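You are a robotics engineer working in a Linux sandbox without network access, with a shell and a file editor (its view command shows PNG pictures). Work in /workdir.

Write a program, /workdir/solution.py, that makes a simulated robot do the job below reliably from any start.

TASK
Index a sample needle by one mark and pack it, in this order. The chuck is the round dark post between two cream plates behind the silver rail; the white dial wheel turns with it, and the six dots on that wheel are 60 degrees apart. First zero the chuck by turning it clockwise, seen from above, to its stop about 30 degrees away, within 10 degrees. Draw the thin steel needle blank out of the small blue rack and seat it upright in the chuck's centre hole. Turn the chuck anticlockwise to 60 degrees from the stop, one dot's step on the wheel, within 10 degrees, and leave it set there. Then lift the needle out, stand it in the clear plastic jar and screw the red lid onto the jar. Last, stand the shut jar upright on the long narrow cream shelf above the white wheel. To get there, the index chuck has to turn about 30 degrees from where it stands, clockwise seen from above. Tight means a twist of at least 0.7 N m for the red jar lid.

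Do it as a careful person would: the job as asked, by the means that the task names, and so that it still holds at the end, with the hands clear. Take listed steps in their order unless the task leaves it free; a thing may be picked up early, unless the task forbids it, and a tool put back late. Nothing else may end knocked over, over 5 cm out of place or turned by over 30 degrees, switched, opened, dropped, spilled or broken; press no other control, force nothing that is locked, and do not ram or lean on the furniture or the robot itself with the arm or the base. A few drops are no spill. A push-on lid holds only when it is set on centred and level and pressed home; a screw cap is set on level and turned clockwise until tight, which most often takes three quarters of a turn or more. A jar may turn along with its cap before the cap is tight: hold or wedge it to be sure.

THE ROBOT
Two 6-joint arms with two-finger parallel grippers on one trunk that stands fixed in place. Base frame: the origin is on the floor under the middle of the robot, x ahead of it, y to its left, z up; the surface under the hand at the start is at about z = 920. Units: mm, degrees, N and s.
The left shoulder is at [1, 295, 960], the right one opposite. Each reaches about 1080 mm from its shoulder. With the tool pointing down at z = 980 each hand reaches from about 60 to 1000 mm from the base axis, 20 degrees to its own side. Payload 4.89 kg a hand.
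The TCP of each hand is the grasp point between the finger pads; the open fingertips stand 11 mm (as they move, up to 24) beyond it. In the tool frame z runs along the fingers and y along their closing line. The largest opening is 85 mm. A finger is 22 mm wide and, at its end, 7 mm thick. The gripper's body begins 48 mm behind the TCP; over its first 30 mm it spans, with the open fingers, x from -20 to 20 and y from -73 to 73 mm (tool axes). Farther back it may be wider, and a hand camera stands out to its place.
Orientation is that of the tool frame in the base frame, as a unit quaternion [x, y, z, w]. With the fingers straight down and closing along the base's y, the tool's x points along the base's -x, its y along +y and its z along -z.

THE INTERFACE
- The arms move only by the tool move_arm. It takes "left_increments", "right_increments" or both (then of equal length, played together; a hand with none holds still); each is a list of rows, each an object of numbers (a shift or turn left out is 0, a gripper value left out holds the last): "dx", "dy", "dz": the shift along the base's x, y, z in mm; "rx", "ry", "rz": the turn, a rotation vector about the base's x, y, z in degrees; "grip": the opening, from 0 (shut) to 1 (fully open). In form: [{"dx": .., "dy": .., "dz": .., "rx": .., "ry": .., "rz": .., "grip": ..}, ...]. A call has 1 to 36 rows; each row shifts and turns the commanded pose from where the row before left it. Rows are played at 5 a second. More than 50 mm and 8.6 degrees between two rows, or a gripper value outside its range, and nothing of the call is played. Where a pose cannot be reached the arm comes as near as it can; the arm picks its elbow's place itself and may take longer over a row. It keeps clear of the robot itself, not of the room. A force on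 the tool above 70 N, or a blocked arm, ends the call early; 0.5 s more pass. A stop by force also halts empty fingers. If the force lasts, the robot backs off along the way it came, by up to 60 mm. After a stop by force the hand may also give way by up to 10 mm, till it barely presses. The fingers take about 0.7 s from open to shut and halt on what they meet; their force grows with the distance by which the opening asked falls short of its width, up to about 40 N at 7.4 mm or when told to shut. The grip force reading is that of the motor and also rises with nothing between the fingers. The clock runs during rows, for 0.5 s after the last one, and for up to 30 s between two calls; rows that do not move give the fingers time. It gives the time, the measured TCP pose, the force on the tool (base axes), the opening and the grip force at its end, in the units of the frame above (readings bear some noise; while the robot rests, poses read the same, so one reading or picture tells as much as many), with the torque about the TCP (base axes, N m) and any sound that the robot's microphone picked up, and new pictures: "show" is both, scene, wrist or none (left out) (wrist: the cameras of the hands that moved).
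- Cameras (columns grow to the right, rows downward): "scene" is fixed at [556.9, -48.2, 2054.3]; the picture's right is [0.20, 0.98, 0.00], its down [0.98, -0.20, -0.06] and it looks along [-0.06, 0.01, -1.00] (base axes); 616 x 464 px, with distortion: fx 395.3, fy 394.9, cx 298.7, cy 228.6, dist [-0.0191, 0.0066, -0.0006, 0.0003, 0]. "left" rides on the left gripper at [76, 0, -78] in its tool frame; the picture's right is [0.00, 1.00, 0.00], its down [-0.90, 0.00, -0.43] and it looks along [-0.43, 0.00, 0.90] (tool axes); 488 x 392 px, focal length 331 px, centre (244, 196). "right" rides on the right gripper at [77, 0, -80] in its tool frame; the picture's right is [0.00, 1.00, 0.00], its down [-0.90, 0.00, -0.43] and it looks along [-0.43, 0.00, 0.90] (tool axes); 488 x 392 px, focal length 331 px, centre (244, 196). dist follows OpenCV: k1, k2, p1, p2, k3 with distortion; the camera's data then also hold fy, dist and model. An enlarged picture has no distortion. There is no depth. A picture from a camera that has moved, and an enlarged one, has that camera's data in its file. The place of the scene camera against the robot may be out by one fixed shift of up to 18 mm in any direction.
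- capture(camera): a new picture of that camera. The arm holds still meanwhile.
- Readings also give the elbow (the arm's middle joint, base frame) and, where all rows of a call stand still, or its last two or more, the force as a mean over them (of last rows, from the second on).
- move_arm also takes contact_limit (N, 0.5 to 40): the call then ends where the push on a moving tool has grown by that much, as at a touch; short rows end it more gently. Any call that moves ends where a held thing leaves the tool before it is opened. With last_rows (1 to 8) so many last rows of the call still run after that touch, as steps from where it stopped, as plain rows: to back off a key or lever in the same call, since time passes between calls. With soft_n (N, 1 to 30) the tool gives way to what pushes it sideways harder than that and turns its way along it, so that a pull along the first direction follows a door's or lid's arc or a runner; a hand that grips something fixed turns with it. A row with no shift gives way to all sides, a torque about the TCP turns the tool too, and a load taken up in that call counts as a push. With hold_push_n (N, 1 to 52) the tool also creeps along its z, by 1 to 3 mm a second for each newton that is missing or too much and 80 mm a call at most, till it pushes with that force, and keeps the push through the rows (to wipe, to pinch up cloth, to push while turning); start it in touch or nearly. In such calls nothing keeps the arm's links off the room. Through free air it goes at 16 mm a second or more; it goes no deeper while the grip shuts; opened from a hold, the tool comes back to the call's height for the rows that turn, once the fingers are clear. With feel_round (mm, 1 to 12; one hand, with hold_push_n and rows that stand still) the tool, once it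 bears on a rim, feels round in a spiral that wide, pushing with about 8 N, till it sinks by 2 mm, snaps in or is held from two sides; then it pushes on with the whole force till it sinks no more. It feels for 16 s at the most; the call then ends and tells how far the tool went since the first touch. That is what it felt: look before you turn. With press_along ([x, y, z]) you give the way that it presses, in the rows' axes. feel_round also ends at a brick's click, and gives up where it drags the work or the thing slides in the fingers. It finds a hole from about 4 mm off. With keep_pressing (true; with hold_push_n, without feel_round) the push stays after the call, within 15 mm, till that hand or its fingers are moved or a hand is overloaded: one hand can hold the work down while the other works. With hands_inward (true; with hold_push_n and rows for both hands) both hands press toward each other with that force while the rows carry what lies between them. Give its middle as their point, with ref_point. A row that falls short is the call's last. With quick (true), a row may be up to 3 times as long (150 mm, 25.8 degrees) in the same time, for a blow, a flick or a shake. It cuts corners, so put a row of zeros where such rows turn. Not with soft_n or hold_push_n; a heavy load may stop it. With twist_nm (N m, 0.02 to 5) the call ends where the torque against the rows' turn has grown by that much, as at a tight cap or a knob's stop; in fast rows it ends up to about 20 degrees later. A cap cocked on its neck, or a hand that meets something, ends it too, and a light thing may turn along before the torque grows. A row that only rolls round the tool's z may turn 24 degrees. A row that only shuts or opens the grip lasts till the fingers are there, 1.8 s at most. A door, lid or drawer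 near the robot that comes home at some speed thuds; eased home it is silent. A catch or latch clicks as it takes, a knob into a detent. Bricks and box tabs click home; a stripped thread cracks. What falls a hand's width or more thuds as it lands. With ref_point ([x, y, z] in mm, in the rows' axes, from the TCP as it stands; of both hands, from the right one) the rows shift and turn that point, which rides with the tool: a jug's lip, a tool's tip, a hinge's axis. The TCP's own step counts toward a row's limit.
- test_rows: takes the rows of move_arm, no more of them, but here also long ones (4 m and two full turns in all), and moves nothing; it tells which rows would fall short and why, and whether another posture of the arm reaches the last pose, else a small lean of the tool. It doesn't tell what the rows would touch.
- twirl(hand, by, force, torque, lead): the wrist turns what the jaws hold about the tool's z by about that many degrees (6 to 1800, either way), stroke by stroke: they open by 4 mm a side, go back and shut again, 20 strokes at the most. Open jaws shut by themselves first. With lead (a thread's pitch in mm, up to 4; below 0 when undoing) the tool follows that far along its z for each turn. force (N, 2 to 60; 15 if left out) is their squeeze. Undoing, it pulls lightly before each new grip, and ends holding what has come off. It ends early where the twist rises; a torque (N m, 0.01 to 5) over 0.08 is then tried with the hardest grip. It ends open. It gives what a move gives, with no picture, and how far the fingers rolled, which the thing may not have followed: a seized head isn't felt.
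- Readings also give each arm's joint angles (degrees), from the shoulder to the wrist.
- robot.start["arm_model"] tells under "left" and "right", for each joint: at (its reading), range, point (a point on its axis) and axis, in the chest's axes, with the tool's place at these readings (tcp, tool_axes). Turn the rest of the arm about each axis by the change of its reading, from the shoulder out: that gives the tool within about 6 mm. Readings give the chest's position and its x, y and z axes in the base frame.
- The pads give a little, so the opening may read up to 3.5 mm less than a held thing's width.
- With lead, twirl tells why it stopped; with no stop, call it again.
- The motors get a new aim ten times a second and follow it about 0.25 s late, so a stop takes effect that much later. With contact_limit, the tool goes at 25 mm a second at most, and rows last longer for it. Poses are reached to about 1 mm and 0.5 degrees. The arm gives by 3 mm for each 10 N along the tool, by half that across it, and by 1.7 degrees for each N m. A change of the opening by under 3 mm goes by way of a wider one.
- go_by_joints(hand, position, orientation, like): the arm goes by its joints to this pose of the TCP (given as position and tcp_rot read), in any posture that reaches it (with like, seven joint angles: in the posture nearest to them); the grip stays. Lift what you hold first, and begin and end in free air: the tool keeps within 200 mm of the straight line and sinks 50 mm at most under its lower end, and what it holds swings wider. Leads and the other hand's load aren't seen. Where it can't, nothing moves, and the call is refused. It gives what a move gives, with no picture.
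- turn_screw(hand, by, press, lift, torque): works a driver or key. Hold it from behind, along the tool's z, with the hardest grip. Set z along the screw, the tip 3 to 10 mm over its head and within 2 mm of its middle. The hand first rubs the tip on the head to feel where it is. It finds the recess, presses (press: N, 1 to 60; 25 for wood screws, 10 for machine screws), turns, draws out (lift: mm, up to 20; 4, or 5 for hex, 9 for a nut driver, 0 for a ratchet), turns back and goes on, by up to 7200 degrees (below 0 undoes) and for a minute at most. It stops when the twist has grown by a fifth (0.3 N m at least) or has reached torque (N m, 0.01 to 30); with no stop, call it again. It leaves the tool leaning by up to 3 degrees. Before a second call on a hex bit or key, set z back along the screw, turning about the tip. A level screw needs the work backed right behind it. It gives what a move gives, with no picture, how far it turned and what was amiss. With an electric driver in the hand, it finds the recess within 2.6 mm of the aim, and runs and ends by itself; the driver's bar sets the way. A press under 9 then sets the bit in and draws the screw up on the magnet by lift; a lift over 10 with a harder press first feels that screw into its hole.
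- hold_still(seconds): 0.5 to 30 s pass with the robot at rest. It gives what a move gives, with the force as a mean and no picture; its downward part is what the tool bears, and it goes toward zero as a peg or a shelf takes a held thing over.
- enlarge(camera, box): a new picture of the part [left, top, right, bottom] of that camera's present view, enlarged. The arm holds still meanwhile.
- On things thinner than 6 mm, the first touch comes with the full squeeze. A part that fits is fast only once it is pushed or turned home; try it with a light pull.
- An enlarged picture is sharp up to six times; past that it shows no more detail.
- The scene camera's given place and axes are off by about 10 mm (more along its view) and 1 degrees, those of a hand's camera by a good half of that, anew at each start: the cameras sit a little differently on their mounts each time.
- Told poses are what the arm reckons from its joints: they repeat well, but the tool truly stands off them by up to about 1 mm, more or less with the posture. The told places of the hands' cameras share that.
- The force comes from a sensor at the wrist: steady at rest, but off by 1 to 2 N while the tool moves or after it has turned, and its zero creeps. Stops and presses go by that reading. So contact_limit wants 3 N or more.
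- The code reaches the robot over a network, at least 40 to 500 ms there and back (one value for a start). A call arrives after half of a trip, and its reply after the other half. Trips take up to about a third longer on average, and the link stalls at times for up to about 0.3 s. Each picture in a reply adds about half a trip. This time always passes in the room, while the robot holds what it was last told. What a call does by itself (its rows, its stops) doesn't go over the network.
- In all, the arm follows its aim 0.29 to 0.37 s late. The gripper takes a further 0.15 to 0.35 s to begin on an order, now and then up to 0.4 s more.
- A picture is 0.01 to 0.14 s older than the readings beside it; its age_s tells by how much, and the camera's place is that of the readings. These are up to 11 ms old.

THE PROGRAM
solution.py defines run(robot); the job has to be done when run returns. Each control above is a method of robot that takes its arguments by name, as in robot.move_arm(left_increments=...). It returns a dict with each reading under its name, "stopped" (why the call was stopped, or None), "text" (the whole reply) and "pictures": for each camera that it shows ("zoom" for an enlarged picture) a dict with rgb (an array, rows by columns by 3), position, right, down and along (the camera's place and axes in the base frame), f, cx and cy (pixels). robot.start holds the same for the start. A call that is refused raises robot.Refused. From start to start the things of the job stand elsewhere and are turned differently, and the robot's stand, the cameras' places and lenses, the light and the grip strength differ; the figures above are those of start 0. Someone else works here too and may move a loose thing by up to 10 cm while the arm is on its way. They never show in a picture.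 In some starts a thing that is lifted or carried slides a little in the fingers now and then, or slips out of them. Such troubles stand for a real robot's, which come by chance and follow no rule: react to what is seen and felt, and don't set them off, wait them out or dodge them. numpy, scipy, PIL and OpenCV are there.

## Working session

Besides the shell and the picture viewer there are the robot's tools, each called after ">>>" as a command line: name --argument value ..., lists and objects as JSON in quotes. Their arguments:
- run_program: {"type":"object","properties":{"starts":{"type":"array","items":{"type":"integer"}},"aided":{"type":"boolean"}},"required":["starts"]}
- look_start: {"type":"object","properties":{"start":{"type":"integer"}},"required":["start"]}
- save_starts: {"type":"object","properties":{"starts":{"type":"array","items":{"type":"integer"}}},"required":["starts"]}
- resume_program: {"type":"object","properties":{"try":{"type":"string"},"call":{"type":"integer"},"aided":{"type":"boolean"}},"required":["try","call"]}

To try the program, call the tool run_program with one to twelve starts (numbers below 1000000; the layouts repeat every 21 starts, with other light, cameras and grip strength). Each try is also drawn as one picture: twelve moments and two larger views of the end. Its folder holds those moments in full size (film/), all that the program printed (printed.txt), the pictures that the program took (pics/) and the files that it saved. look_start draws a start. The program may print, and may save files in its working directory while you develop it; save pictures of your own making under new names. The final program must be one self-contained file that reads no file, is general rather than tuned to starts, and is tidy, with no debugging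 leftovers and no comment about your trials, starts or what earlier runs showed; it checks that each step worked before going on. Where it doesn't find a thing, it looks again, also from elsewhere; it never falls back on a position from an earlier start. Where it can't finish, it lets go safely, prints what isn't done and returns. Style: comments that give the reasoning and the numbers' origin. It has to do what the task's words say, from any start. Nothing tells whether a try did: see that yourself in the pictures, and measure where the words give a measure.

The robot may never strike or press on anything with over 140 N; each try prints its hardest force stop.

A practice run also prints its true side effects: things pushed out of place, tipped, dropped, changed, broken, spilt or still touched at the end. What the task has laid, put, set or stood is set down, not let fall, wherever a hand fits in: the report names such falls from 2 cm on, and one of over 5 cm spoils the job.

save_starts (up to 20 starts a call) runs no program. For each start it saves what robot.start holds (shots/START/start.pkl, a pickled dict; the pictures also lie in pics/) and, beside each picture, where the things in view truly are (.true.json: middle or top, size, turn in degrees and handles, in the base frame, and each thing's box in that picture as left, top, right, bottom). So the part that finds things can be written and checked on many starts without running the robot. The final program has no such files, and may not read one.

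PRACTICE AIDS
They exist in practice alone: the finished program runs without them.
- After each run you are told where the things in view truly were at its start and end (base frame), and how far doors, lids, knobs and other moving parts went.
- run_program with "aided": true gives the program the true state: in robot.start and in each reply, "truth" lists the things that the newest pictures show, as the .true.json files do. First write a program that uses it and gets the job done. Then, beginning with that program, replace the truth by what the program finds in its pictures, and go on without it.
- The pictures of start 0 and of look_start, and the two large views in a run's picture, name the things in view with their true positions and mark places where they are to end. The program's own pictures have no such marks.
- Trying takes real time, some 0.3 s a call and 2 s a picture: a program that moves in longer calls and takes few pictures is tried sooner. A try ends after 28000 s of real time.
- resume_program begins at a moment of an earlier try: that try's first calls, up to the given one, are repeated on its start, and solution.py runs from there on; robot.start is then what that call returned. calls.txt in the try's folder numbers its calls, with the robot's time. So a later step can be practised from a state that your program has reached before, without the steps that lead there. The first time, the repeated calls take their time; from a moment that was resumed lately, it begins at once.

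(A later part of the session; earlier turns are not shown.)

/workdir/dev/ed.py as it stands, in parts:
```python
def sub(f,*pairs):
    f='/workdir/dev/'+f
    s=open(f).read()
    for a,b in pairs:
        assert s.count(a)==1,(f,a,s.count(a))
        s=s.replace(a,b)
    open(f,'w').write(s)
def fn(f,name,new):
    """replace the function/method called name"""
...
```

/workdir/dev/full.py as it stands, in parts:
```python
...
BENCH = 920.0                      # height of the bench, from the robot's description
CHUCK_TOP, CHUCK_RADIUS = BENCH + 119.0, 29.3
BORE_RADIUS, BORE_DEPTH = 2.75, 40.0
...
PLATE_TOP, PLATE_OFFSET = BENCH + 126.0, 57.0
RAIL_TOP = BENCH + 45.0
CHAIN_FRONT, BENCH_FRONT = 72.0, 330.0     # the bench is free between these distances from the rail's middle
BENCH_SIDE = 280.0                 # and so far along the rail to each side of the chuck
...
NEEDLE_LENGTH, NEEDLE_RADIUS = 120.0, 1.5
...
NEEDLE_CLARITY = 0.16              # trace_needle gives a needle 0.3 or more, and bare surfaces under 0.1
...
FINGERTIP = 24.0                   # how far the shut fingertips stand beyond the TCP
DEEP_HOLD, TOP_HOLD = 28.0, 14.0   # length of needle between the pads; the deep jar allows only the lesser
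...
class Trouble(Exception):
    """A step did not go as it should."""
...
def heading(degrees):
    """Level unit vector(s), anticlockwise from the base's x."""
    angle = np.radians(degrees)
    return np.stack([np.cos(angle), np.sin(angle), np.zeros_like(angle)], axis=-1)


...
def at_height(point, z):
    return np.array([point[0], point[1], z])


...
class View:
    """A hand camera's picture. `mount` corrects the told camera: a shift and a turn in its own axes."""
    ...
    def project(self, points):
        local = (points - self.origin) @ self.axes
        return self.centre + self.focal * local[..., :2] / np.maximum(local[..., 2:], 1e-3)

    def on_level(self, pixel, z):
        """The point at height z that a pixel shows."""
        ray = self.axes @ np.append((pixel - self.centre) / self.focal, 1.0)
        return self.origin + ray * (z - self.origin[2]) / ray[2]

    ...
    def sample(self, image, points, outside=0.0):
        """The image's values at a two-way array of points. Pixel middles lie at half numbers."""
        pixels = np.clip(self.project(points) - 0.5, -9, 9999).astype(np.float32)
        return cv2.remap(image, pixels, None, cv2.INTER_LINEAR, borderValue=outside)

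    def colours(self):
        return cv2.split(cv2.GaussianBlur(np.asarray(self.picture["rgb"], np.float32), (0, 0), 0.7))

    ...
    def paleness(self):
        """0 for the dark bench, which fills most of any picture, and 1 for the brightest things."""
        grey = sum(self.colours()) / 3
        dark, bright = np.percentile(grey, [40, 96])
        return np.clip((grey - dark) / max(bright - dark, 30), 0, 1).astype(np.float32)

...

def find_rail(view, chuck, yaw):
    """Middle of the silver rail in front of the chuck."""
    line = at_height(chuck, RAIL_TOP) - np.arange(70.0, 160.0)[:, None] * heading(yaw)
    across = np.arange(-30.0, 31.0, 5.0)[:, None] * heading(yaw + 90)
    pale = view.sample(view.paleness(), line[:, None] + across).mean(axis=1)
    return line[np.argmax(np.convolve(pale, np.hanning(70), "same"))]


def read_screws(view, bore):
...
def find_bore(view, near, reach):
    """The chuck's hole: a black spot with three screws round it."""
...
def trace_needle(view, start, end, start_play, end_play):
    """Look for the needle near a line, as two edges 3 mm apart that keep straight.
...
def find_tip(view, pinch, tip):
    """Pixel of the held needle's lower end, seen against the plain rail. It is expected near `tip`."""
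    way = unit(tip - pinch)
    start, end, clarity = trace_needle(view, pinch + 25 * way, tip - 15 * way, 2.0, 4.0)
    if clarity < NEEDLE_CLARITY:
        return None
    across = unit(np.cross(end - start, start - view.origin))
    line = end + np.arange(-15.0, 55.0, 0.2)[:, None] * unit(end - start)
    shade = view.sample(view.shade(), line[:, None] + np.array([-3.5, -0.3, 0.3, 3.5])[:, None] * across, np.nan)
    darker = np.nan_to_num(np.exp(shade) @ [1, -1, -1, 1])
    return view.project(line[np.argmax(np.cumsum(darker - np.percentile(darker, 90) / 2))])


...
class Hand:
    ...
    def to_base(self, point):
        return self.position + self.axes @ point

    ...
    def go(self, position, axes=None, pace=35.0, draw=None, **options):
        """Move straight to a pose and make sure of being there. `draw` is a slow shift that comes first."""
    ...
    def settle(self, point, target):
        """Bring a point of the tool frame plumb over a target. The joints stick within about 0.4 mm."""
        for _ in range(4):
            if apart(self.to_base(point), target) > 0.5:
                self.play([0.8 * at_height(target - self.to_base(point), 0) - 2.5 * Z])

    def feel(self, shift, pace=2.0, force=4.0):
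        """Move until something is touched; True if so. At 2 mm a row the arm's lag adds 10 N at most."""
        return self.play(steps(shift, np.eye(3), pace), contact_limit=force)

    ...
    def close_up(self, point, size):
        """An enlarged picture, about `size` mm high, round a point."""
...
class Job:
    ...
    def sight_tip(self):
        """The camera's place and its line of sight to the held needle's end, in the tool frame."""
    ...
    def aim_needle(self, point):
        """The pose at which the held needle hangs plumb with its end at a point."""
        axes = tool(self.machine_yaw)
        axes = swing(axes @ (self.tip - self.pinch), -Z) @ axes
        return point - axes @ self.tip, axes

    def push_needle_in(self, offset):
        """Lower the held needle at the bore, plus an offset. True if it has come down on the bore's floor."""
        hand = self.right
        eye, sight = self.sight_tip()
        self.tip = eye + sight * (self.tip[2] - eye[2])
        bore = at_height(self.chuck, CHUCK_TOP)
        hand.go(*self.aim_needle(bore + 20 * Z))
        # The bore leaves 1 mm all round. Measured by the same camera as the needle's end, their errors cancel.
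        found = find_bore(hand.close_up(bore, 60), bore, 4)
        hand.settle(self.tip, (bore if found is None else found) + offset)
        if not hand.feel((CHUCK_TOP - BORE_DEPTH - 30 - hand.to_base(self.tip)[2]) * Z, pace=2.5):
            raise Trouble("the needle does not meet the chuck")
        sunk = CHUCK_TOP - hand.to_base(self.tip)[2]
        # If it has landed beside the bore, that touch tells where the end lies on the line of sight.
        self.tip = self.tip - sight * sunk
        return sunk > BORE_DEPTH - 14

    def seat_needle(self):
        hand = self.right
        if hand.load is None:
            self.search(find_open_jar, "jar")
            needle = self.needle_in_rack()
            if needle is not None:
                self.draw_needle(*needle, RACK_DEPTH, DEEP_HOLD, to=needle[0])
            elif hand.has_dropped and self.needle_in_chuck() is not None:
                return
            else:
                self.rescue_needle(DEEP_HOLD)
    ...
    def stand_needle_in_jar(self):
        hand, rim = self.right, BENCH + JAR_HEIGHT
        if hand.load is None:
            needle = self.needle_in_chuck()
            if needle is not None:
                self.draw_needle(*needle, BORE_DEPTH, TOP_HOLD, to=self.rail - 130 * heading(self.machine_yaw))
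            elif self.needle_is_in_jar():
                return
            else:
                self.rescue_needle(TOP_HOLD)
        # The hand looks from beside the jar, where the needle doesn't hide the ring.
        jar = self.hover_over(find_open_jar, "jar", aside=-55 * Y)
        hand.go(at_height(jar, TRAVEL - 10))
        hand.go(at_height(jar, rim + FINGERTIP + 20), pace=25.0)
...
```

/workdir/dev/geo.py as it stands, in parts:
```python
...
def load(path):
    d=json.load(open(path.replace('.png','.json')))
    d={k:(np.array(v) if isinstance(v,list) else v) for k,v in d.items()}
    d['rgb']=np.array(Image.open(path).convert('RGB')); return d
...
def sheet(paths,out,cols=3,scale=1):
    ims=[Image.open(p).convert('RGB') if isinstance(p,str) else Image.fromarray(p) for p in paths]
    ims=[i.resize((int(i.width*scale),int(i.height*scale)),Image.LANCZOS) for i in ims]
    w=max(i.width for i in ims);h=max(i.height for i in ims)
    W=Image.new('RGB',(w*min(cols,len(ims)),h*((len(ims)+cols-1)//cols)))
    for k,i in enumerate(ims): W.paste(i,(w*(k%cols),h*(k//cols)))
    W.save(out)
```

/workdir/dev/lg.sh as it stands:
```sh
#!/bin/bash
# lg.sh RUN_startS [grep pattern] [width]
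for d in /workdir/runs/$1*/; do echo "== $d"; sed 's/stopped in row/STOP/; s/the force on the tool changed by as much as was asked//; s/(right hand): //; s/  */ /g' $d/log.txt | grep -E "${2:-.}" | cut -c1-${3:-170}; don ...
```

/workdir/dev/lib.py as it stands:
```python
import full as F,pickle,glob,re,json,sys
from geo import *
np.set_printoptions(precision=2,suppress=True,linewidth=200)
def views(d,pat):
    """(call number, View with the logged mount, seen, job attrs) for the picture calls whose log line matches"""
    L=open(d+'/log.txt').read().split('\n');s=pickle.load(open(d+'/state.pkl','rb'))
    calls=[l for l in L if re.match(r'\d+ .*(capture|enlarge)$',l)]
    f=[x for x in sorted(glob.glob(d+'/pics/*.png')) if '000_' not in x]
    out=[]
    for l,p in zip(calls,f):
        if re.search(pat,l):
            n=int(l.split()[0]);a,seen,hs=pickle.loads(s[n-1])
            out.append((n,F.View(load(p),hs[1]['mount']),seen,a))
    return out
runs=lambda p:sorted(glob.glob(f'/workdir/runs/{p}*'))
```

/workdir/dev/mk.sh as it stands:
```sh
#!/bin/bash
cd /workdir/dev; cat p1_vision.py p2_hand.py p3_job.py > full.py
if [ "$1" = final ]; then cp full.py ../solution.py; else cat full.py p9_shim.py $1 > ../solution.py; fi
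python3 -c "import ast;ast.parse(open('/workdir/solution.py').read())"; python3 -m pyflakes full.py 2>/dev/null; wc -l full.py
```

```bash
cd /workdir/dev; cat > tv10.py <<'EOF'
from lib import *
from full import *
for d in runs('034')+runs('033')+runs('047')+runs('048')+runs('050'):
    if not glob.glob(d+'/state.pkl'): continue
    V=views(d,r'find_machine capture')
    n,v,seen,a=V[-1]
    if a['chuck'] is None: continue
    chuck,yaw=a['chuck'],a['machine_yaw']
    line = at_height(chuck, RAIL_TOP) - np.arange(55.0, 175.0)[:, None] * heading(yaw)
    across = np.arange(-30.0, 31.0, 5.0)[:, None] * heading(yaw + 90)
    pale = v.sample(v.paleness(), line[:, None] + across).mean(axis=1)
    old=find_rail(v,chuck,yaw)
    new=line[np.argmax(np.convolve(np.minimum(pale,.5), np.hanning(70), "same"))]
    on=np.where(pale>.3)[0]+55
    print(d[-14:],'%.0f %.0f'%(chuck[0]-old[0],chuck[0]-new[0]),on[0],on[-1],'%.0f'%np.median(on),''.join(str(min(9,int(10*p))) for p in pale[::2]))
EOF
python3 tv10.py
```

```text
/034_start6300 87 87 69 104 86 000000048888888999999999900000000000000000000000000000000000
/034_start6301 87 86 69 102 86 000000058999999999999999200000000000000000000000000000000000
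/034_start6302 86 85 69 101 85 000000058888888889999996000000000000000000000000000000000000
/034_start6305 84 84 69 98 84 000000058888999999999900000000000000000000000000000000000000
/034_start6306 85 84 69 98 84 000000049999999999999920000000000000000000000000000000000000
/034_start6307 83 82 69 95 82 000000059999999999998000000000000000000000000000000000000000
/034_start6308 89 89 70 107 88 000000028888888888889988886000000000000000000000000000000000
/034_start6311 87 87 69 103 86 000000048888888888888888800000000000000000000000000000000000
/034_start6312 83 82 69 94 82 000000068999999999990000000000000000000000000000000000000000
/034_start6313 86 85 69 101 85 000000058899999999999993000000000000000000000000000000000000
/034_start6318 85 84 69 98 84 000000068888888889989800000000000000000000000000000000000000
/034_start6320 90 89 69 108 88 000000048889999999999999999000000000000000000000000000000000
/033_start4202 86 85 69 101 85 000000049999999999999994000000000000000000000000000000000000
/033_start4203 87 86 69 102 86 000000058888888999999999000000000000000000000000000000000000
/033_start4204 90 88 68 108 88 000000188999999999999999999000000000000000000000000000000000
/033_start4209 83 82 68 95 82 000000079999999999995000000000000000000000000000000000000000
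/033_start4210 86 85 69 100 84 000000058888888888888880000000000000000000000000000000000000
/033_start4211 87 86 69 103 86 000000059999999999999999600000000000000000000000000000000000
/033_start4214 86 85 69 101 85 000000058888888999999994000000000000000000000000000000000000
/033_start4216 86 85 69 101 85 000000048888888888888884000000000000000000000000000000000000
/033_start4217 86 85 69 100 84 000000038999999999999992000000000000000000000000000000000000
/033_start4218 80 79 69 88 78 000000059999999990000000000000000000000000000000000000000000
/033_start4219 87 86 69 103 86 000000068888999999999999900000000000000000000000000000000000
/033_start4220 84 83 70 96 83 000000029999999999999000000000000000000000000000000000000000
/047_start2005 93 92 69 114 92 000000058888888889999999999988000000000000000000000000000000
/047_start2108 87 87 69 104 86 000000048888889999999999900000000000000000000000000000000000
/047_start2112 86 85 69 101 85 000000058888889999999994000000000000000000000000000000000000
uns/047_start3 85 84 69 99 84 000000058999999999999980000000000000000000000000000000000000
/047_start4203 86 85 69 101 85 000000058888889999999993000000000000000000000000000000000000
/047_start4218 79 78 69 87 78 000000069999999990000000000000000000000000000000000000000000
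/047_start6318 85 84 69 98 84 000000068888888888888800000000000000000000000000000000000000
uns/048_start0 90 89 69 108 88 000000038888888888888888888000000000000000000000000000000000
uns/048_start1 86 85 69 100 84 000000048888889999999990000000000000000000000000000000000000
ns/048_start12 87 86 69 102 86 000000048899999999999999000000000000000000000000000000000000
ns/048_start16 80 79 69 88 78 000000069999999990000000000000000000000000000000000000000000
ns/048_start18 84 84 69 97 83 000000047888888888888800000000000000000000000000000000000000
uns/048_start2 86 85 69 101 85 000000068999999999999999000000000000000000000000000000000000
uns/048_start4 87 86 69 102 86 000000058888888888888888200000000000000000000000000000000000
uns/048_start5 87 86 69 102 86 000000058888888899999999000000000000000000000000000000000000
uns/048_start7 87 87 69 103 86 000000048888888888888888800000000000000000000000000000000000
uns/048_start9 87 87 69 103 86 000000038888888888888888800000000000000000000000000000000000
/050_start8410 85 84 69 99 84 000000059999999999999940000000000000000000000000000000000000
```

```bash
cd /workdir/dev; cat > tv11.py <<'EOF'
from lib import *
from full import *
ims=[]
for d in runs('050')+runs('048_start18'):
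    V=views(d,r'search capture')
    n,v,seen,a=V[0]
    chuck=a['chuck']
    for z in (RAIL_TOP,BENCH):
        g=at_height(chuck,z)+np.arange(-470,-40,.5)[:,None,None]*X+np.arange(-20,150,.5)[None,:,None]*Y
        im=np.stack([v.sample(c,g) for c in v.colours()],-1);im=np.ascontiguousarray((255*(im/255)**.5).astype(np.uint8))
        for k in range(-470,-40,10):
            cv2.line(im,(0,2*(k+470)),(10,2*(k+470)),(255,255,0))
            if k%20==0: cv2.putText(im,str(k),(12,2*(k+470)+4),0,.4,(255,255,0))
        ims.append(im)
sheet(ims,'m.png',4,1)
EOF
python3 tv11.py
```

```text
(no output)
```

View /workdir/dev/m.png

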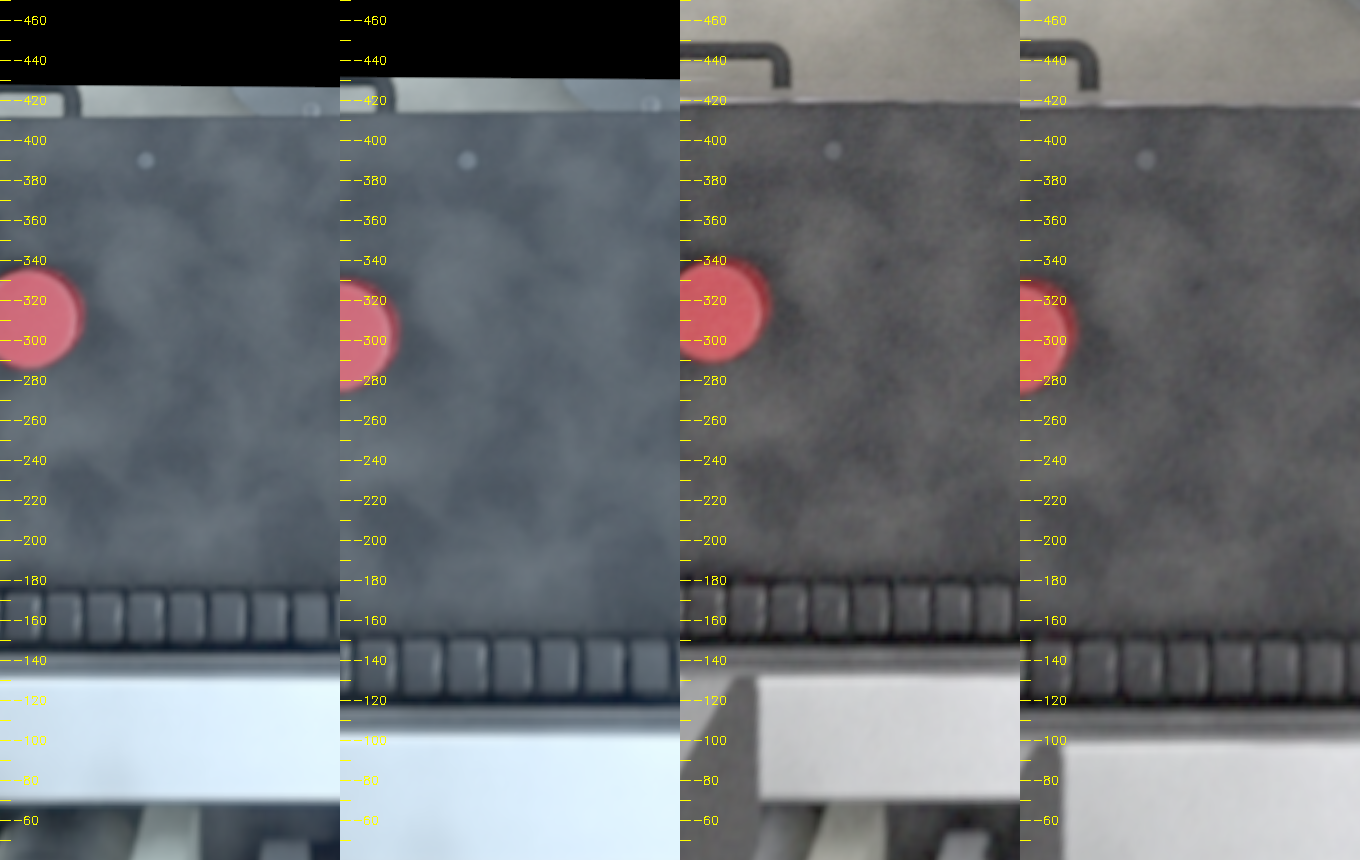

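```bash
cd /workdir/dev; cat ed.py; cat > tv12.py <<'EOF'
from lib import *
from full import *
R=[]
for d in runs('034')+runs('033')+runs('047')+runs('048')+runs('050'):
    for n,v,seen,a in views(d,r'needle_in_chuck>sight_needle enlarge'):
        b=at_height(a['chuck'],CHUCK_TOP)
        R.append([trace_needle(v,b+4*Z,b+68*Z,4,10)[2],trace_needle(v,b+4*Z,b+25*Z,3,3)[2],trace_needle(v,b-12*Z,b-35*Z,3,3)[2]])
R=np.array(R);y=R[:,0]>.16
print(y.sum(),np.percentile(R[y],[0,2,10,50,90,98,100],axis=0));print((~y).sum(),R[~y].max(0))
b=np.array([685,-133.5,CHUCK_TOP])
for p in ('063','071','080'):
    v=View(load(f'/workdir/runs/049_start8410/pics/{p}_zoom.png'));b=v.on_level(np.array([244,196.]),CHUCK_TOP)
    print(trace_needle(v,b+4*Z,b+25*Z,3,3)[2],trace_needle(v,b-12*Z,b-35*Z,3,3)[2])
EOF
python3 tv12.py
```

```text
def sub(f,*pairs):
    f='/workdir/dev/'+f
    s=open(f).read()
    for a,b in pairs:
        assert s.count(a)==1,(f,a,s.count(a))
        s=s.replace(a,b)
    open(f,'w').write(s)
def fn(f,name,new):
    """replace the function/method called name"""
    import ast
    f='/workdir/dev/'+f
    s=open(f).read();L=s.split('\n')
    n=[x for x in ast.walk(ast.parse(s)) if isinstance(x,ast.FunctionDef) and x.name==name]
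    assert len(n)==1,(name,len(n))
    L[n[0].lineno-1:n[0].end_lineno]=new.strip('\n').split('\n') if new else []
    open(f,'w').write('\n'.join(L))
166 [[0.29 0.27 0.02]
 [0.31 0.31 0.03]
 [0.37 0.37 0.03]
 [0.46 0.48 0.05]
 [0.55 0.6  0.06]
 [0.61 0.65 0.07]
 [0.63 0.7  0.08]]
70 [0.13 0.13 0.05]
0.33580706 0.30805254
0.37329787 0.359757
0.37986374 0.49157456
```

```bash
cd /workdir/dev; for i in 1_vision 2_hand 3_job; do cp p$i.py p${i%%_*}_bak2.py; done; cat > /tmp/e.py <<'EOF'
import sys; sys.path.insert(0,'/workdir/dev')
from ed import *
sub('p1_vision.py',
("RAIL_TOP = BENCH + 45.0\nCHAIN_FRONT, BENCH_FRONT = 72.0, 330.0 ","RAIL_TOP, RAIL_WIDTH = BENCH + 45.0, 60.0\nCHAIN_FRONT, BENCH_FRONT = 58.0, 315.0 "))
fn('p1_vision.py','find_rail','''
def find_rail(view, chuck, yaw):
    """Middle of the silver rail in front of the chuck. From over the chuck only its back edge is in view."""
    line = at_height(chuck, RAIL_TOP) - np.arange(55.0, 130.0)[:, None] * heading(yaw)
    across = np.arange(-30.0, 31.0, 5.0)[:, None] * heading(yaw + 90)
    pale = view.sample(view.paleness(), line[:, None] + across).mean(axis=1)
    return line[np.argmax(gaussian_filter1d(pale, 2.0, order=1))] - RAIL_WIDTH / 2 * heading(yaw)
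''')
sub('p1_vision.py',
("""    return view.project(line[np.argmax(np.cumsum(darker - np.percentile(darker, 90) / 2))])
""","""    # The needle is darker than its sides only in front of the rail, so the end of that stretch is sought.
    gain = np.cumsum(darker - darker.max() / 2)
    return view.project(line[np.argmax(gain - np.minimum.accumulate(gain))])
"""))
fn('p3_job.py','push_needle_in','''
    def push_needle_in(self, offset):
        """Lower the held needle at the bore, plus an offset. True if it has come down on the bore's floor."""
        hand = self.right
        eye, sight = self.sight_tip()
        self.tip = eye + sight * (self.tip[2] - eye[2])
        bore = at_height(self.chuck, CHUCK_TOP)
        # The needle may have slid out by as much as the fingers held of it.
        hand.go(*self.aim_needle(bore + (DEEP_HOLD + 8) * Z))
        # The bore leaves 1 mm all round. Measured by the same camera as the needle's end, their errors cancel.
        found = find_bore(hand.close_up(bore, 60), bore, 4)
        hand.settle(self.tip, (bore if found is None else found) + offset)
        if not hand.feel((CHUCK_TOP - BORE_DEPTH - 30 - hand.to_base(self.tip)[2]) * Z, pace=2.5):
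            raise Trouble("the needle does not meet the chuck")
        sunk = CHUCK_TOP - hand.to_base(self.tip)[2]
        if sunk > BORE_DEPTH - 14:
            # A needle that has gone into the bore shows above it, and not below.
            view = hand.close_up(bore, 60)
            above, below = (trace_needle(view, bore + low * Z, bore + high * Z, 3.0, 3.0)[2]
                            for low, high in ((3, 22), (-35, -12)))
            if above > NEEDLE_CLARITY > below:
                return True
        # It has landed beside the bore, and that touch tells where its end lies on the line of sight.
        held = np.clip(FINGERTIP + NEEDLE_LENGTH - self.tip[2] + sunk, 0, DEEP_HOLD + 4)
        self.tip = eye + sight * (FINGERTIP + NEEDLE_LENGTH - held - eye[2])
        return False
''')
sub('p3_job.py',("to=self.rail - 130 * heading","to=self.rail - 120 * heading"))
EOF
python3 /tmp/e.py; ./mk.sh; python3 - <<'EOF'
import sys; sys.path.insert(0,'/workdir/dev')
from lib import *
from full import *
R=[]
for d in runs('034')+runs('033')+runs('047')+runs('048')+runs('050')+runs('025'):
    V=views(d,r'find_machine capture')
    n,v,seen,a=V[-1]
    if a['chuck'] is None: continue
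    R.append(round(a['chuck'][0]-find_rail(v,a['chuck'],a['machine_yaw'])[0]))
print(R)
EOF
```

```text
1421 full.py
[99, 99, 99, 99, 99, 99, 99, 99, 99, 99, 99, 99, 99, 99, 98, 98, 99, 99, 99, 99, 99, 99, 99, 100, 99, 99, 99, 99, 99, 99, 99, 99, 99, 99, 99, 99, 98, 99, 99, 99, 99, 99, 99, 98, 99, 99, 100, 98, 98, 99, 99, 100, 98, 98]
```

```bash
cd /workdir/dev; cat x3.py; ./mk.sh x3.py; grep -n -B12 -A30 'TROUBLE what' ../runs/048_start5/log.txt | cut -c1-200 | head -70
```

```text
# own drops: after BUDGET mm of carrying a thing of width WIDTH, open the fingers briefly in mid-move
import random as _rnd
_call = Link.call
def drops(width, lo, hi, tilt=None):
    st = {'left': _rnd.uniform(lo, hi)}
    def call(s, control, **k):
        j = JOBS[0] if JOBS else None
        rows = k.get('right_increments')
        if j and rows and j.right.load == width and st['left'] is not None and not any(f.name == 'make_room' for f in _tb.extract_stack()):
            for i, r in enumerate(rows):
                st['left'] -= np.linalg.norm([r.get(a, 0) for a in ('dx', 'dy', 'dz')])
                if st['left'] < 0:
                    st['left'] = None
                    rows = [dict(r) for r in rows[:i + 1]]
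                    if tilt:
                        _call(s, control, right_increments=rows)
                        tilt(j)
                        return _call(s, control, right_increments=[{'grip': 0}] + [{'dx': 0}] * 4)
                    rows[max(i - 1, 0)]['grip'] = (width + 9) / 85
                    _call(s, control, right_increments=(rows + [{'dx': 0}] * 2)[:36])
                    return _call(s, control, right_increments=[{'grip': 0}] + [{'dx': 0}] * 4)
        return _call(s, control, **k)
    Link.call = call
SKIP=('zero_chuck','index_chuck','set_lid_on','screw_down','tighten','shelve_jar')
drops(3.0, *_rnd.choice([(100,680),(850,1250)]))
1421 full.py
73-35 50.4s pinch_needle>grip r [ 367.9 137. 1042.1] F[0.4 1.2 0.5] Mz -0.01 o3.2 j6 93  
74-36 53.3s seat_needle>draw_needle r [ 364.6 138.6 1229.9] F[ 0.7 0.2 -0.1] Mz -0.01 o3.2 j6 93  
75-37 56.3s push_needle_in>sight_tip r [ 537.2 -185. 1230.2] F[-0.1 0.6 -4.5] Mz 0.01 o3.2 j6 12  
76-38 push_needle_in>sight_tip enlarge
77-    trace_needle ([ 536.8 -185.2 1195. ] [ 536.2 -185.1 1129. ] 0.42) 
78-    find_tip [236.7 139.6] 
79-   = sight_tip ([ 77.4 -3.7 -67.9] [-0.4 0. 1. ])
80-39 58.1s seat_needle>push_needle_in r [ 626. -184. 1196.6] F[-0.1 1. -4.2] Mz -0.01 o12.0 j6 10  {'heard': 'thud'}
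81-      TRUE needle blank [ 562. -187.  965.   75.] -71.0 
82-40 60.2s seat_needle>push_needle_in r [ 626. -184.1 1196.6] F[ 0.2 0.7 -4.2] Mz 0.01 o0.0 j6 10  
83-      TRUE needle blank [ 560. -187.  964.   90.] -93.0 
84-41 61.8s push_needle_in>release r [ 626. -184. 1196.6] F[-0.3 0.5 -4. ] Mz 0.01 o8.1 j6 10  
85:!!! TROUBLE what the right hand held has slipped out
86-42 62.9s seat_needle>search r [ 625.5 -184.5 1230.2] F[-0.3 0.5 -4.3] Mz 0.0 o8.1 j6 10  
87-43 65.7s seat_needle>search r [ 369.4 -0. 1310. ] F[ 0. 0.7 -4. ] Mz 0.0 o8.1 j6 39  
88-44 seat_needle>search capture
89-    find_open_jar [ 459.6 -162.6 920. ] 
90-45 67.8s needle_in_rack>hover_over r [ 398.6 140.4 1230.4] F[ 0.5 0.4 -4.6] Mz 0.01 o8.1 j6 47  
91-46 needle_in_rack>hover_over capture
92-    find_rack [398.2 139.9 1. ] 
93-47 70.2s needle_in_rack>sight_needle r [ 398.3 139.8 1109.9] F[ 0. 0.5 -8.8] Mz 0.01 o23.9 j6 1  
94-48 needle_in_rack>sight_needle enlarge
95-    trace_needle ([363.4 138.9 969. ] [ 361.4 139.5 1033. ] 0.05) 
96-    trace_needle ([386.7 139.4 969. ] [ 386.2 139.7 1033. ] 0.07) 
97-    trace_needle ([410.2 140.1 969. ] [ 409.2 141.2 1033. ] 0.07) 
98-    trace_needle ([434.3 140.4 969. ] [ 431.5 144.6 1033. ] 0.05) 
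99-49 73.6s needle_in_rack>sight_needle r [ 398.4 139.6 1110.4] F[0.1 0.3 0.6] Mz 0.0 o23.9 j6 91  
100-50 needle_in_rack>sight_needle enlarge
101-    trace_needle ([363. 139.6 969. ] [ 363.8 140. 1033. ] 0.06) 
102-    trace_needle ([387. 140.3 969. ] [ 382.5 136.2 1033. ] 0.07) 
103-    trace_needle ([410.6 140.5 969. ] [ 404.9 132.6 1033. ] 0.06) 
104-    trace_needle ([434.3 140.6 969. ] [ 430.3 133. 1033. ] 0.04) 
105-   = sight_needle None
106-51 75.4s seat_needle>needle_in_chuck r [ 398.1 139.2 1229.6] F[0.1 0.1 0.4] Mz 0.0 o23.9 j6 91  
107-52 78.9s seat_needle>needle_in_chuck r [ 684.4 -185. 1229.3] F[ 0.3 1.3 -4.3] Mz 0.0 o23.9 j6 9  
108-53 82.3s needle_in_chuck>sight_needle r [ 684.6 -184.4 1183.8] F[ 0.9 -0.4 4.9] Mz -0.01 o23.9 j6 104  
109-54 needle_in_chuck>sight_needle enlarge
110-    trace_needle ([ 685.8 -184.5 1043. ] [ 692.5 -184.8 1107. ] 0.07) 
111-55 85.5s needle_in_chuck>sight_needle r [ 683.4 -184.2 1184.1] F[ 0.1 -0.1 -2.7] Mz 0.0 o23.9 j6 24  
112-56 needle_in_chuck>sight_needle enlarge
113-    trace_needle ([ 684. -184.3 1043. ] [ 683.9 -184.5 1107. ] 0.06) 
114-   = sight_needle None
115-57 86.9s can_find>hover_over r [ 682.7 -184.1 1229.8] F[ 0. -0.2 -2.6] Mz -0.01 o23.9 j6 24  
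```

>>> run_program --starts '[4,16,5,10]' --aided true

```text
start 4: the program ran to its end; ended at 241 s after 150 calls; force stops 0; side effects: none; picture: runs/054_start4/film.png
truly, at the start (base frame, mm): index chuck middle [685.0, -133.0, 1006.0], turned to 30.0 degrees (shut 0.0, open 240.0); needle blank middle [366.0, 183.0, 986.0], turned -90.0 degrees; index chuck bore top [685.0, -133.0, 1000.0], turned -60.0 degrees; needle jar middle [430.0, -11.0, 994.0], turned -74.0 degrees; narrow feed shelf top [800.0, 10.0, 1078.0], turned -90.0 degrees; blue needle rack middle [400.0, 185.0, 942.0], turned 0.0 degrees; red jar lid middle [380.0, -150.0, 927.0], turned -90.0 degrees; banded card pack middle [402.0, 345.0, 957.0], turned -90.0 degrees; needle pallet middle [711.0, -322.0, 1196.0], turned -90.0 degrees; card holder middle [400.0, 345.0, 950.0], turned -90.0 degrees; white index wheel middle [654.0, 68.0, 975.0], turned to 30.0 degrees (shut 0.0, open 240.0); needle pallet middle [710.0, -321.0, 1176.0], turned -90.0 degrees; needle pallet middle [711.0, -323.0, 1155.0], turned -89.0 degrees; needle pallet middle [710.0, -322.0, 1135.0], turned -90.0 degrees; needle pallet middle [711.0, -321.0, 1114.0], turned -91.0 degrees
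truly, at the end (base frame, mm): index chuck middle [685.0, -133.0, 1006.0], turned to 30.0 degrees (shut 0.0, open 240.0); needle blank middle [349.0, -84.0, 983.0], turned -98.0 degrees; index chuck bore top [685.0, -133.0, 1000.0], turned -60.0 degrees; needle jar middle [338.0, -82.0, 994.0], turned -74.0 degrees; narrow feed shelf top [800.0, 10.0, 1078.0], turned -90.0 degrees; red jar lid middle [380.0, -150.0, 927.0], turned -90.0 degrees; blue needle rack middle [400.0, 185.0, 942.0], turned 0.0 degrees; white index wheel middle [654.0, 68.0, 975.0], turned to 30.0 degrees (shut 0.0, open 240.0); banded card pack middle [402.0, 345.0, 957.0], turned -90.0 degrees; card holder middle [400.0, 345.0, 950.0], turned -90.0 degrees; needle pallet middle [710.0, -322.0, 1135.0], turned -90.0 degrees; needle pallet middle [711.0, -321.0, 1114.0], turned -91.0 degrees; needle pallet middle [710.0, -321.0, 1176.0], turned -90.0 degrees; needle pallet middle [711.0, -323.0, 1155.0], turned -89.0 degrees; needle pallet middle [710.0, -323.0, 1094.0], turned -90.0 degrees; needle pallet middle [711.0, -322.0, 1196.0], turned -90.0 degrees
truly, parts that move: index chuck turns from 0 (shut) to 240 (open) degrees: 30 at the start, 30 to 30 on the way, 30 at the end; white index wheel turns from 0 (shut) to 240 (open) degrees: 30 at the start, 30 to 30 on the way, 30 at the end

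start 16: the program ran to its end; ended at 139 s after 76 calls; force stops 0; side effects: none; picture: runs/054_start16/film.png
truly, at the start (base frame, mm): index chuck middle [685.0, -183.0, 1006.0], turned to 30.0 degrees (shut 0.0, open 240.0); needle blank middle [366.0, 141.0, 986.0], turned -90.0 degrees; index chuck bore top [685.0, -183.0, 1000.0], turned -60.0 degrees; needle jar middle [462.0, -142.0, 994.0], turned -65.0 degrees; narrow feed shelf top [800.0, -40.0, 1078.0], turned -90.0 degrees; needle pallet middle [711.0, -372.0, 1196.0], turned -90.0 degrees; needle pallet middle [710.0, -371.0, 1176.0], turned -91.0 degrees; red jar lid middle [380.0, -200.0, 927.0], turned -90.0 degrees; needle pallet middle [710.0, -372.0, 1135.0], turned -90.0 degrees; blue needle rack middle [400.0, 143.0, 942.0], turned 0.0 degrees; needle pallet middle [711.0, -371.0, 1114.0], turned -91.0 degrees; needle pallet middle [710.0, -373.0, 1094.0], turned -90.0 degrees; needle pallet middle [711.0, -372.0, 1073.0], turned -90.0 degrees; needle pallet middle [710.0, -371.0, 1053.0], turned -91.0 degrees; white index wheel middle [654.0, 18.0, 975.0], turned to 30.0 degrees (shut 0.0, open 240.0)
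truly, at the end (base frame, mm): index chuck middle [685.0, -183.0, 1006.0], turned to 30.0 degrees (shut 0.0, open 240.0); needle blank middle [467.0, -137.0, 982.0], turned -27.0 degrees; index chuck bore top [685.0, -183.0, 1000.0], turned -60.0 degrees; needle jar middle [462.0, -142.0, 994.0], turned -65.0 degrees; narrow feed shelf top [800.0, -40.0, 1078.0], turned -90.0 degrees; red jar lid middle [380.0, -200.0, 927.0], turned -90.0 degrees; white index wheel middle [654.0, 18.0, 975.0], turned to 30.0 degrees (shut 0.0, open 240.0); needle pallet middle [710.0, -372.0, 1135.0], turned -90.0 degrees; needle pallet middle [711.0, -371.0, 1114.0], turned -91.0 degrees; needle pallet middle [710.0, -371.0, 1176.0], turned -91.0 degrees; needle pallet middle [710.0, -373.0, 1094.0], turned -90.0 degrees; needle pallet middle [711.0, -372.0, 1196.0], turned -90.0 degrees; needle pallet middle [711.0, -372.0, 1073.0], turned -90.0 degrees; needle pallet middle [710.0, -371.0, 1053.0], turned -91.0 degrees; needle pallet middle [711.0, -373.0, 1033.0], turned -90.0 degrees; blue needle rack middle [400.0, 143.0, 942.0], turned 0.0 degrees
truly, parts that move: index chuck turns from 0 (shut) to 240 (open) degrees: 30 at the start, 30 to 30 on the way, 30 at the end; white index wheel turns from 0 (shut) to 240 (open) degrees: 30 at the start, 30 to 30 on the way, 30 at the end

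start 5: the program ran to its end; ended at 296 s after 183 calls; force stops 0; side effects: none; picture: runs/054_start5/film.png
truly, at the start (base frame, mm): index chuck middle [685.0, -183.0, 1006.0], turned to 30.0 degrees (shut 0.0, open 240.0); needle blank middle [366.0, 140.0, 986.0], turned -90.0 degrees; index chuck bore top [685.0, -183.0, 1000.0], turned -60.0 degrees; needle jar middle [460.0, -161.0, 994.0], turned -113.0 degrees; narrow feed shelf top [800.0, -40.0, 1078.0], turned -90.0 degrees; needle pallet middle [711.0, -372.0, 1196.0], turned -90.0 degrees; needle pallet middle [710.0, -372.0, 1135.0], turned -90.0 degrees; needle pallet middle [711.0, -371.0, 1114.0], turned -91.0 degrees; needle pallet middle [710.0, -373.0, 1094.0], turned -90.0 degrees; needle pallet middle [711.0, -372.0, 1073.0], turned -90.0 degrees; needle pallet middle [710.0, -371.0, 1053.0], turned -91.0 degrees; blue needle rack middle [400.0, 142.0, 942.0], turned 0.0 degrees; needle pallet middle [711.0, -373.0, 1033.0], turned -90.0 degrees; red jar lid middle [380.0, -200.0, 927.0], turned -90.0 degrees; needle pallet middle [710.0, -372.0, 1012.0], turned -90.0 degrees; needle pallet middle [711.0, -371.0, 992.0], turned -91.0 degrees
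truly, at the end (base frame, mm): index chuck middle [685.0, -183.0, 1006.0], turned to 30.0 degrees (shut 0.0, open 240.0); needle blank middle [490.0, -214.0, 983.0], turned 154.0 degrees; index chuck bore top [685.0, -183.0, 1000.0], turned -60.0 degrees; needle jar middle [480.0, -212.0, 994.0], turned -113.0 degrees; narrow feed shelf top [800.0, -40.0, 1078.0], turned -90.0 degrees; red jar lid middle [380.0, -200.0, 927.0], turned -90.0 degrees; needle pallet middle [711.0, -372.0, 1196.0], turned -90.0 degrees; needle pallet middle [710.0, -371.0, 1053.0], turned -91.0 degrees; needle pallet middle [711.0, -373.0, 1033.0], turned -90.0 degrees; needle pallet middle [710.0, -372.0, 1012.0], turned -90.0 degrees; needle pallet middle [711.0, -371.0, 992.0], turned -91.0 degrees; needle pallet middle [710.0, -373.0, 971.0], turned -90.0 degrees; needle pallet middle [711.0, -372.0, 951.0], turned -90.0 degrees; needle pallet middle [710.0, -371.0, 930.0], turned -91.0 degrees; white index wheel middle [654.0, 18.0, 975.0], turned to 30.0 degrees (shut 0.0, open 240.0); blue needle rack middle [400.0, 141.0, 942.0], turned 1.0 degrees
truly, parts that move: index chuck turns from 0 (shut) to 240 (open) degrees: 30 at the start, 30 to 30 on the way, 30 at the end; white index wheel turns from 0 (shut) to 240 (open) degrees: 30 at the start, 30 to 30 on the way, 30 at the end

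start 10: the program ran to its end; ended at 229 s after 133 calls; force stops 0; side effects: none; picture: runs/054_start10/film.png
truly, at the start (base frame, mm): index chuck middle [685.0, -133.0, 1006.0], turned to 30.0 degrees (shut 0.0, open 240.0); needle blank middle [366.0, 206.0, 986.0], turned -90.0 degrees; index chuck bore top [685.0, -133.0, 1000.0], turned -60.0 degrees; needle jar middle [433.0, 55.0, 994.0], turned 176.0 degrees; narrow feed shelf top [800.0, 10.0, 1078.0], turned -90.0 degrees; red jar lid middle [380.0, -150.0, 927.0], turned -90.0 degrees; blue needle rack middle [400.0, 208.0, 942.0], turned 0.0 degrees; needle pallet middle [711.0, -322.0, 1196.0], turned -90.0 degrees; needle pallet middle [710.0, -321.0, 1176.0], turned -90.0 degrees; banded card pack middle [402.0, 345.0, 957.0], turned -90.0 degrees; needle pallet middle [711.0, -323.0, 1155.0], turned -89.0 degrees; needle pallet middle [710.0, -322.0, 1135.0], turned -90.0 degrees; card holder middle [400.0, 345.0, 950.0], turned -90.0 degrees; needle pallet middle [711.0, -321.0, 1114.0], turned -91.0 degrees; needle pallet middle [710.0, -323.0, 1094.0], turned -90.0 degrees; needle pallet middle [711.0, -322.0, 1073.0], turned -90.0 degrees
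truly, at the end (base frame, mm): index chuck middle [685.0, -133.0, 1006.0], turned to 30.0 degrees (shut 0.0, open 240.0); needle blank middle [421.0, 56.0, 983.0], turned -132.0 degrees; index chuck bore top [685.0, -133.0, 1000.0], turned -60.0 degrees; needle jar middle [433.0, 55.0, 994.0], turned 176.0 degrees; narrow feed shelf top [800.0, 10.0, 1078.0], turned -90.0 degrees; blue needle rack middle [400.0, 208.0, 942.0], turned 0.0 degrees; white index wheel middle [654.0, 68.0, 975.0], turned to 30.0 degrees (shut 0.0, open 240.0); red jar lid middle [380.0, -150.0, 927.0], turned -90.0 degrees; banded card pack middle [402.0, 345.0, 957.0], turned -90.0 degrees; card holder middle [400.0, 345.0, 950.0], turned -90.0 degrees
truly, parts that move: index chuck turns from 0 (shut) to 240 (open) degrees: 30 at the start, 30 to 30 on the way, 30 at the end; white index wheel turns from 0 (shut) to 240 (open) degrees: 30 at the start, 30 to 30 on the way, 30 at the end
```

```bash
cd /workdir/dev; ./lg.sh 054 'TROUBLE|find_tip' 160; grep -h -A3 'push_needle_in>feel' ../runs/054*/log.txt | cut -c1-150; ./mk.sh
```

```text
== /workdir/runs/054_start10/
 find_tip [245. 151.9] 
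!!! TROUBLE what the right hand held has slipped out
== /workdir/runs/054_start16/
 find_tip [238.8 155. ] 
!!! TROUBLE what the right hand held has slipped out
== /workdir/runs/054_start4/
!!! TROUBLE what the right hand held has slipped out
 find_tip [241.8 150.1] 
== /workdir/runs/054_start5/
!!! TROUBLE what the right hand held has slipped out
!!! TROUBLE what the right hand held has slipped out
 find_tip [238.4 144.9] 
42 67.9s push_needle_in>feel r [ 683.3 -132.5 1116. ] F[0.1 0.4 0.8] Mz 0.0 o3.1 j6 13 stopped in row 32 (right hand): the force on the tool changed b
43 seat_needle>push_needle_in enlarge
    trace_needle ([ 682.8 -132.3 1042. ] [ 682.8 -132.3 1061. ] 0.58) 
    trace_needle ([ 682.8 -133.8 1004. ] [ 682.8 -135.1 1027. ] 0.10) 
--
41 75.0s push_needle_in>feel r [ 684.7 -184.1 1115.8] F[-0.1 0.1 1.2] Mz 0.01 o3.2 j6 9 stopped in row 33 (right hand): the force on the tool changed 
42 seat_needle>push_needle_in enlarge
    trace_needle ([ 685.2 -184. 1042. ] [ 685.2 -184. 1061. ] 0.59) 
    trace_needle ([ 685.4 -187.1 1004. ] [ 685.3 -186.3 1027. ] 0.11) 
--
119 194.3s push_needle_in>feel r [ 685. -132.4 1115.2] F[0.8 0. 0.1] Mz -0.01 o3.3 j6 14 stopped in row 32 (right hand): the force on the tool changed
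120 seat_needle>push_needle_in enlarge
    trace_needle ([ 684.6 -132.1 1042. ] [ 684.6 -132.1 1061. ] 0.64) 
    trace_needle ([ 684.7 -135.4 1004. ] [ 684.7 -135.8 1027. ] 0.14) 
--
152 248.7s push_needle_in>feel r [ 684. -184.1 1115.7] F[ 0.3 -0.1 0.1] Mz 0.0 o3.2 j6 9 stopped in row 33 (right hand): the force on the tool changed
153 seat_needle>push_needle_in enlarge
    trace_needle ([ 683.8 -184.2 1042. ] [ 683.9 -184.3 1061. ] 0.61) 
    trace_needle ([ 684. -187.2 1004. ] [ 684. -187.2 1027. ] 0.13) 
1421 full.py
```

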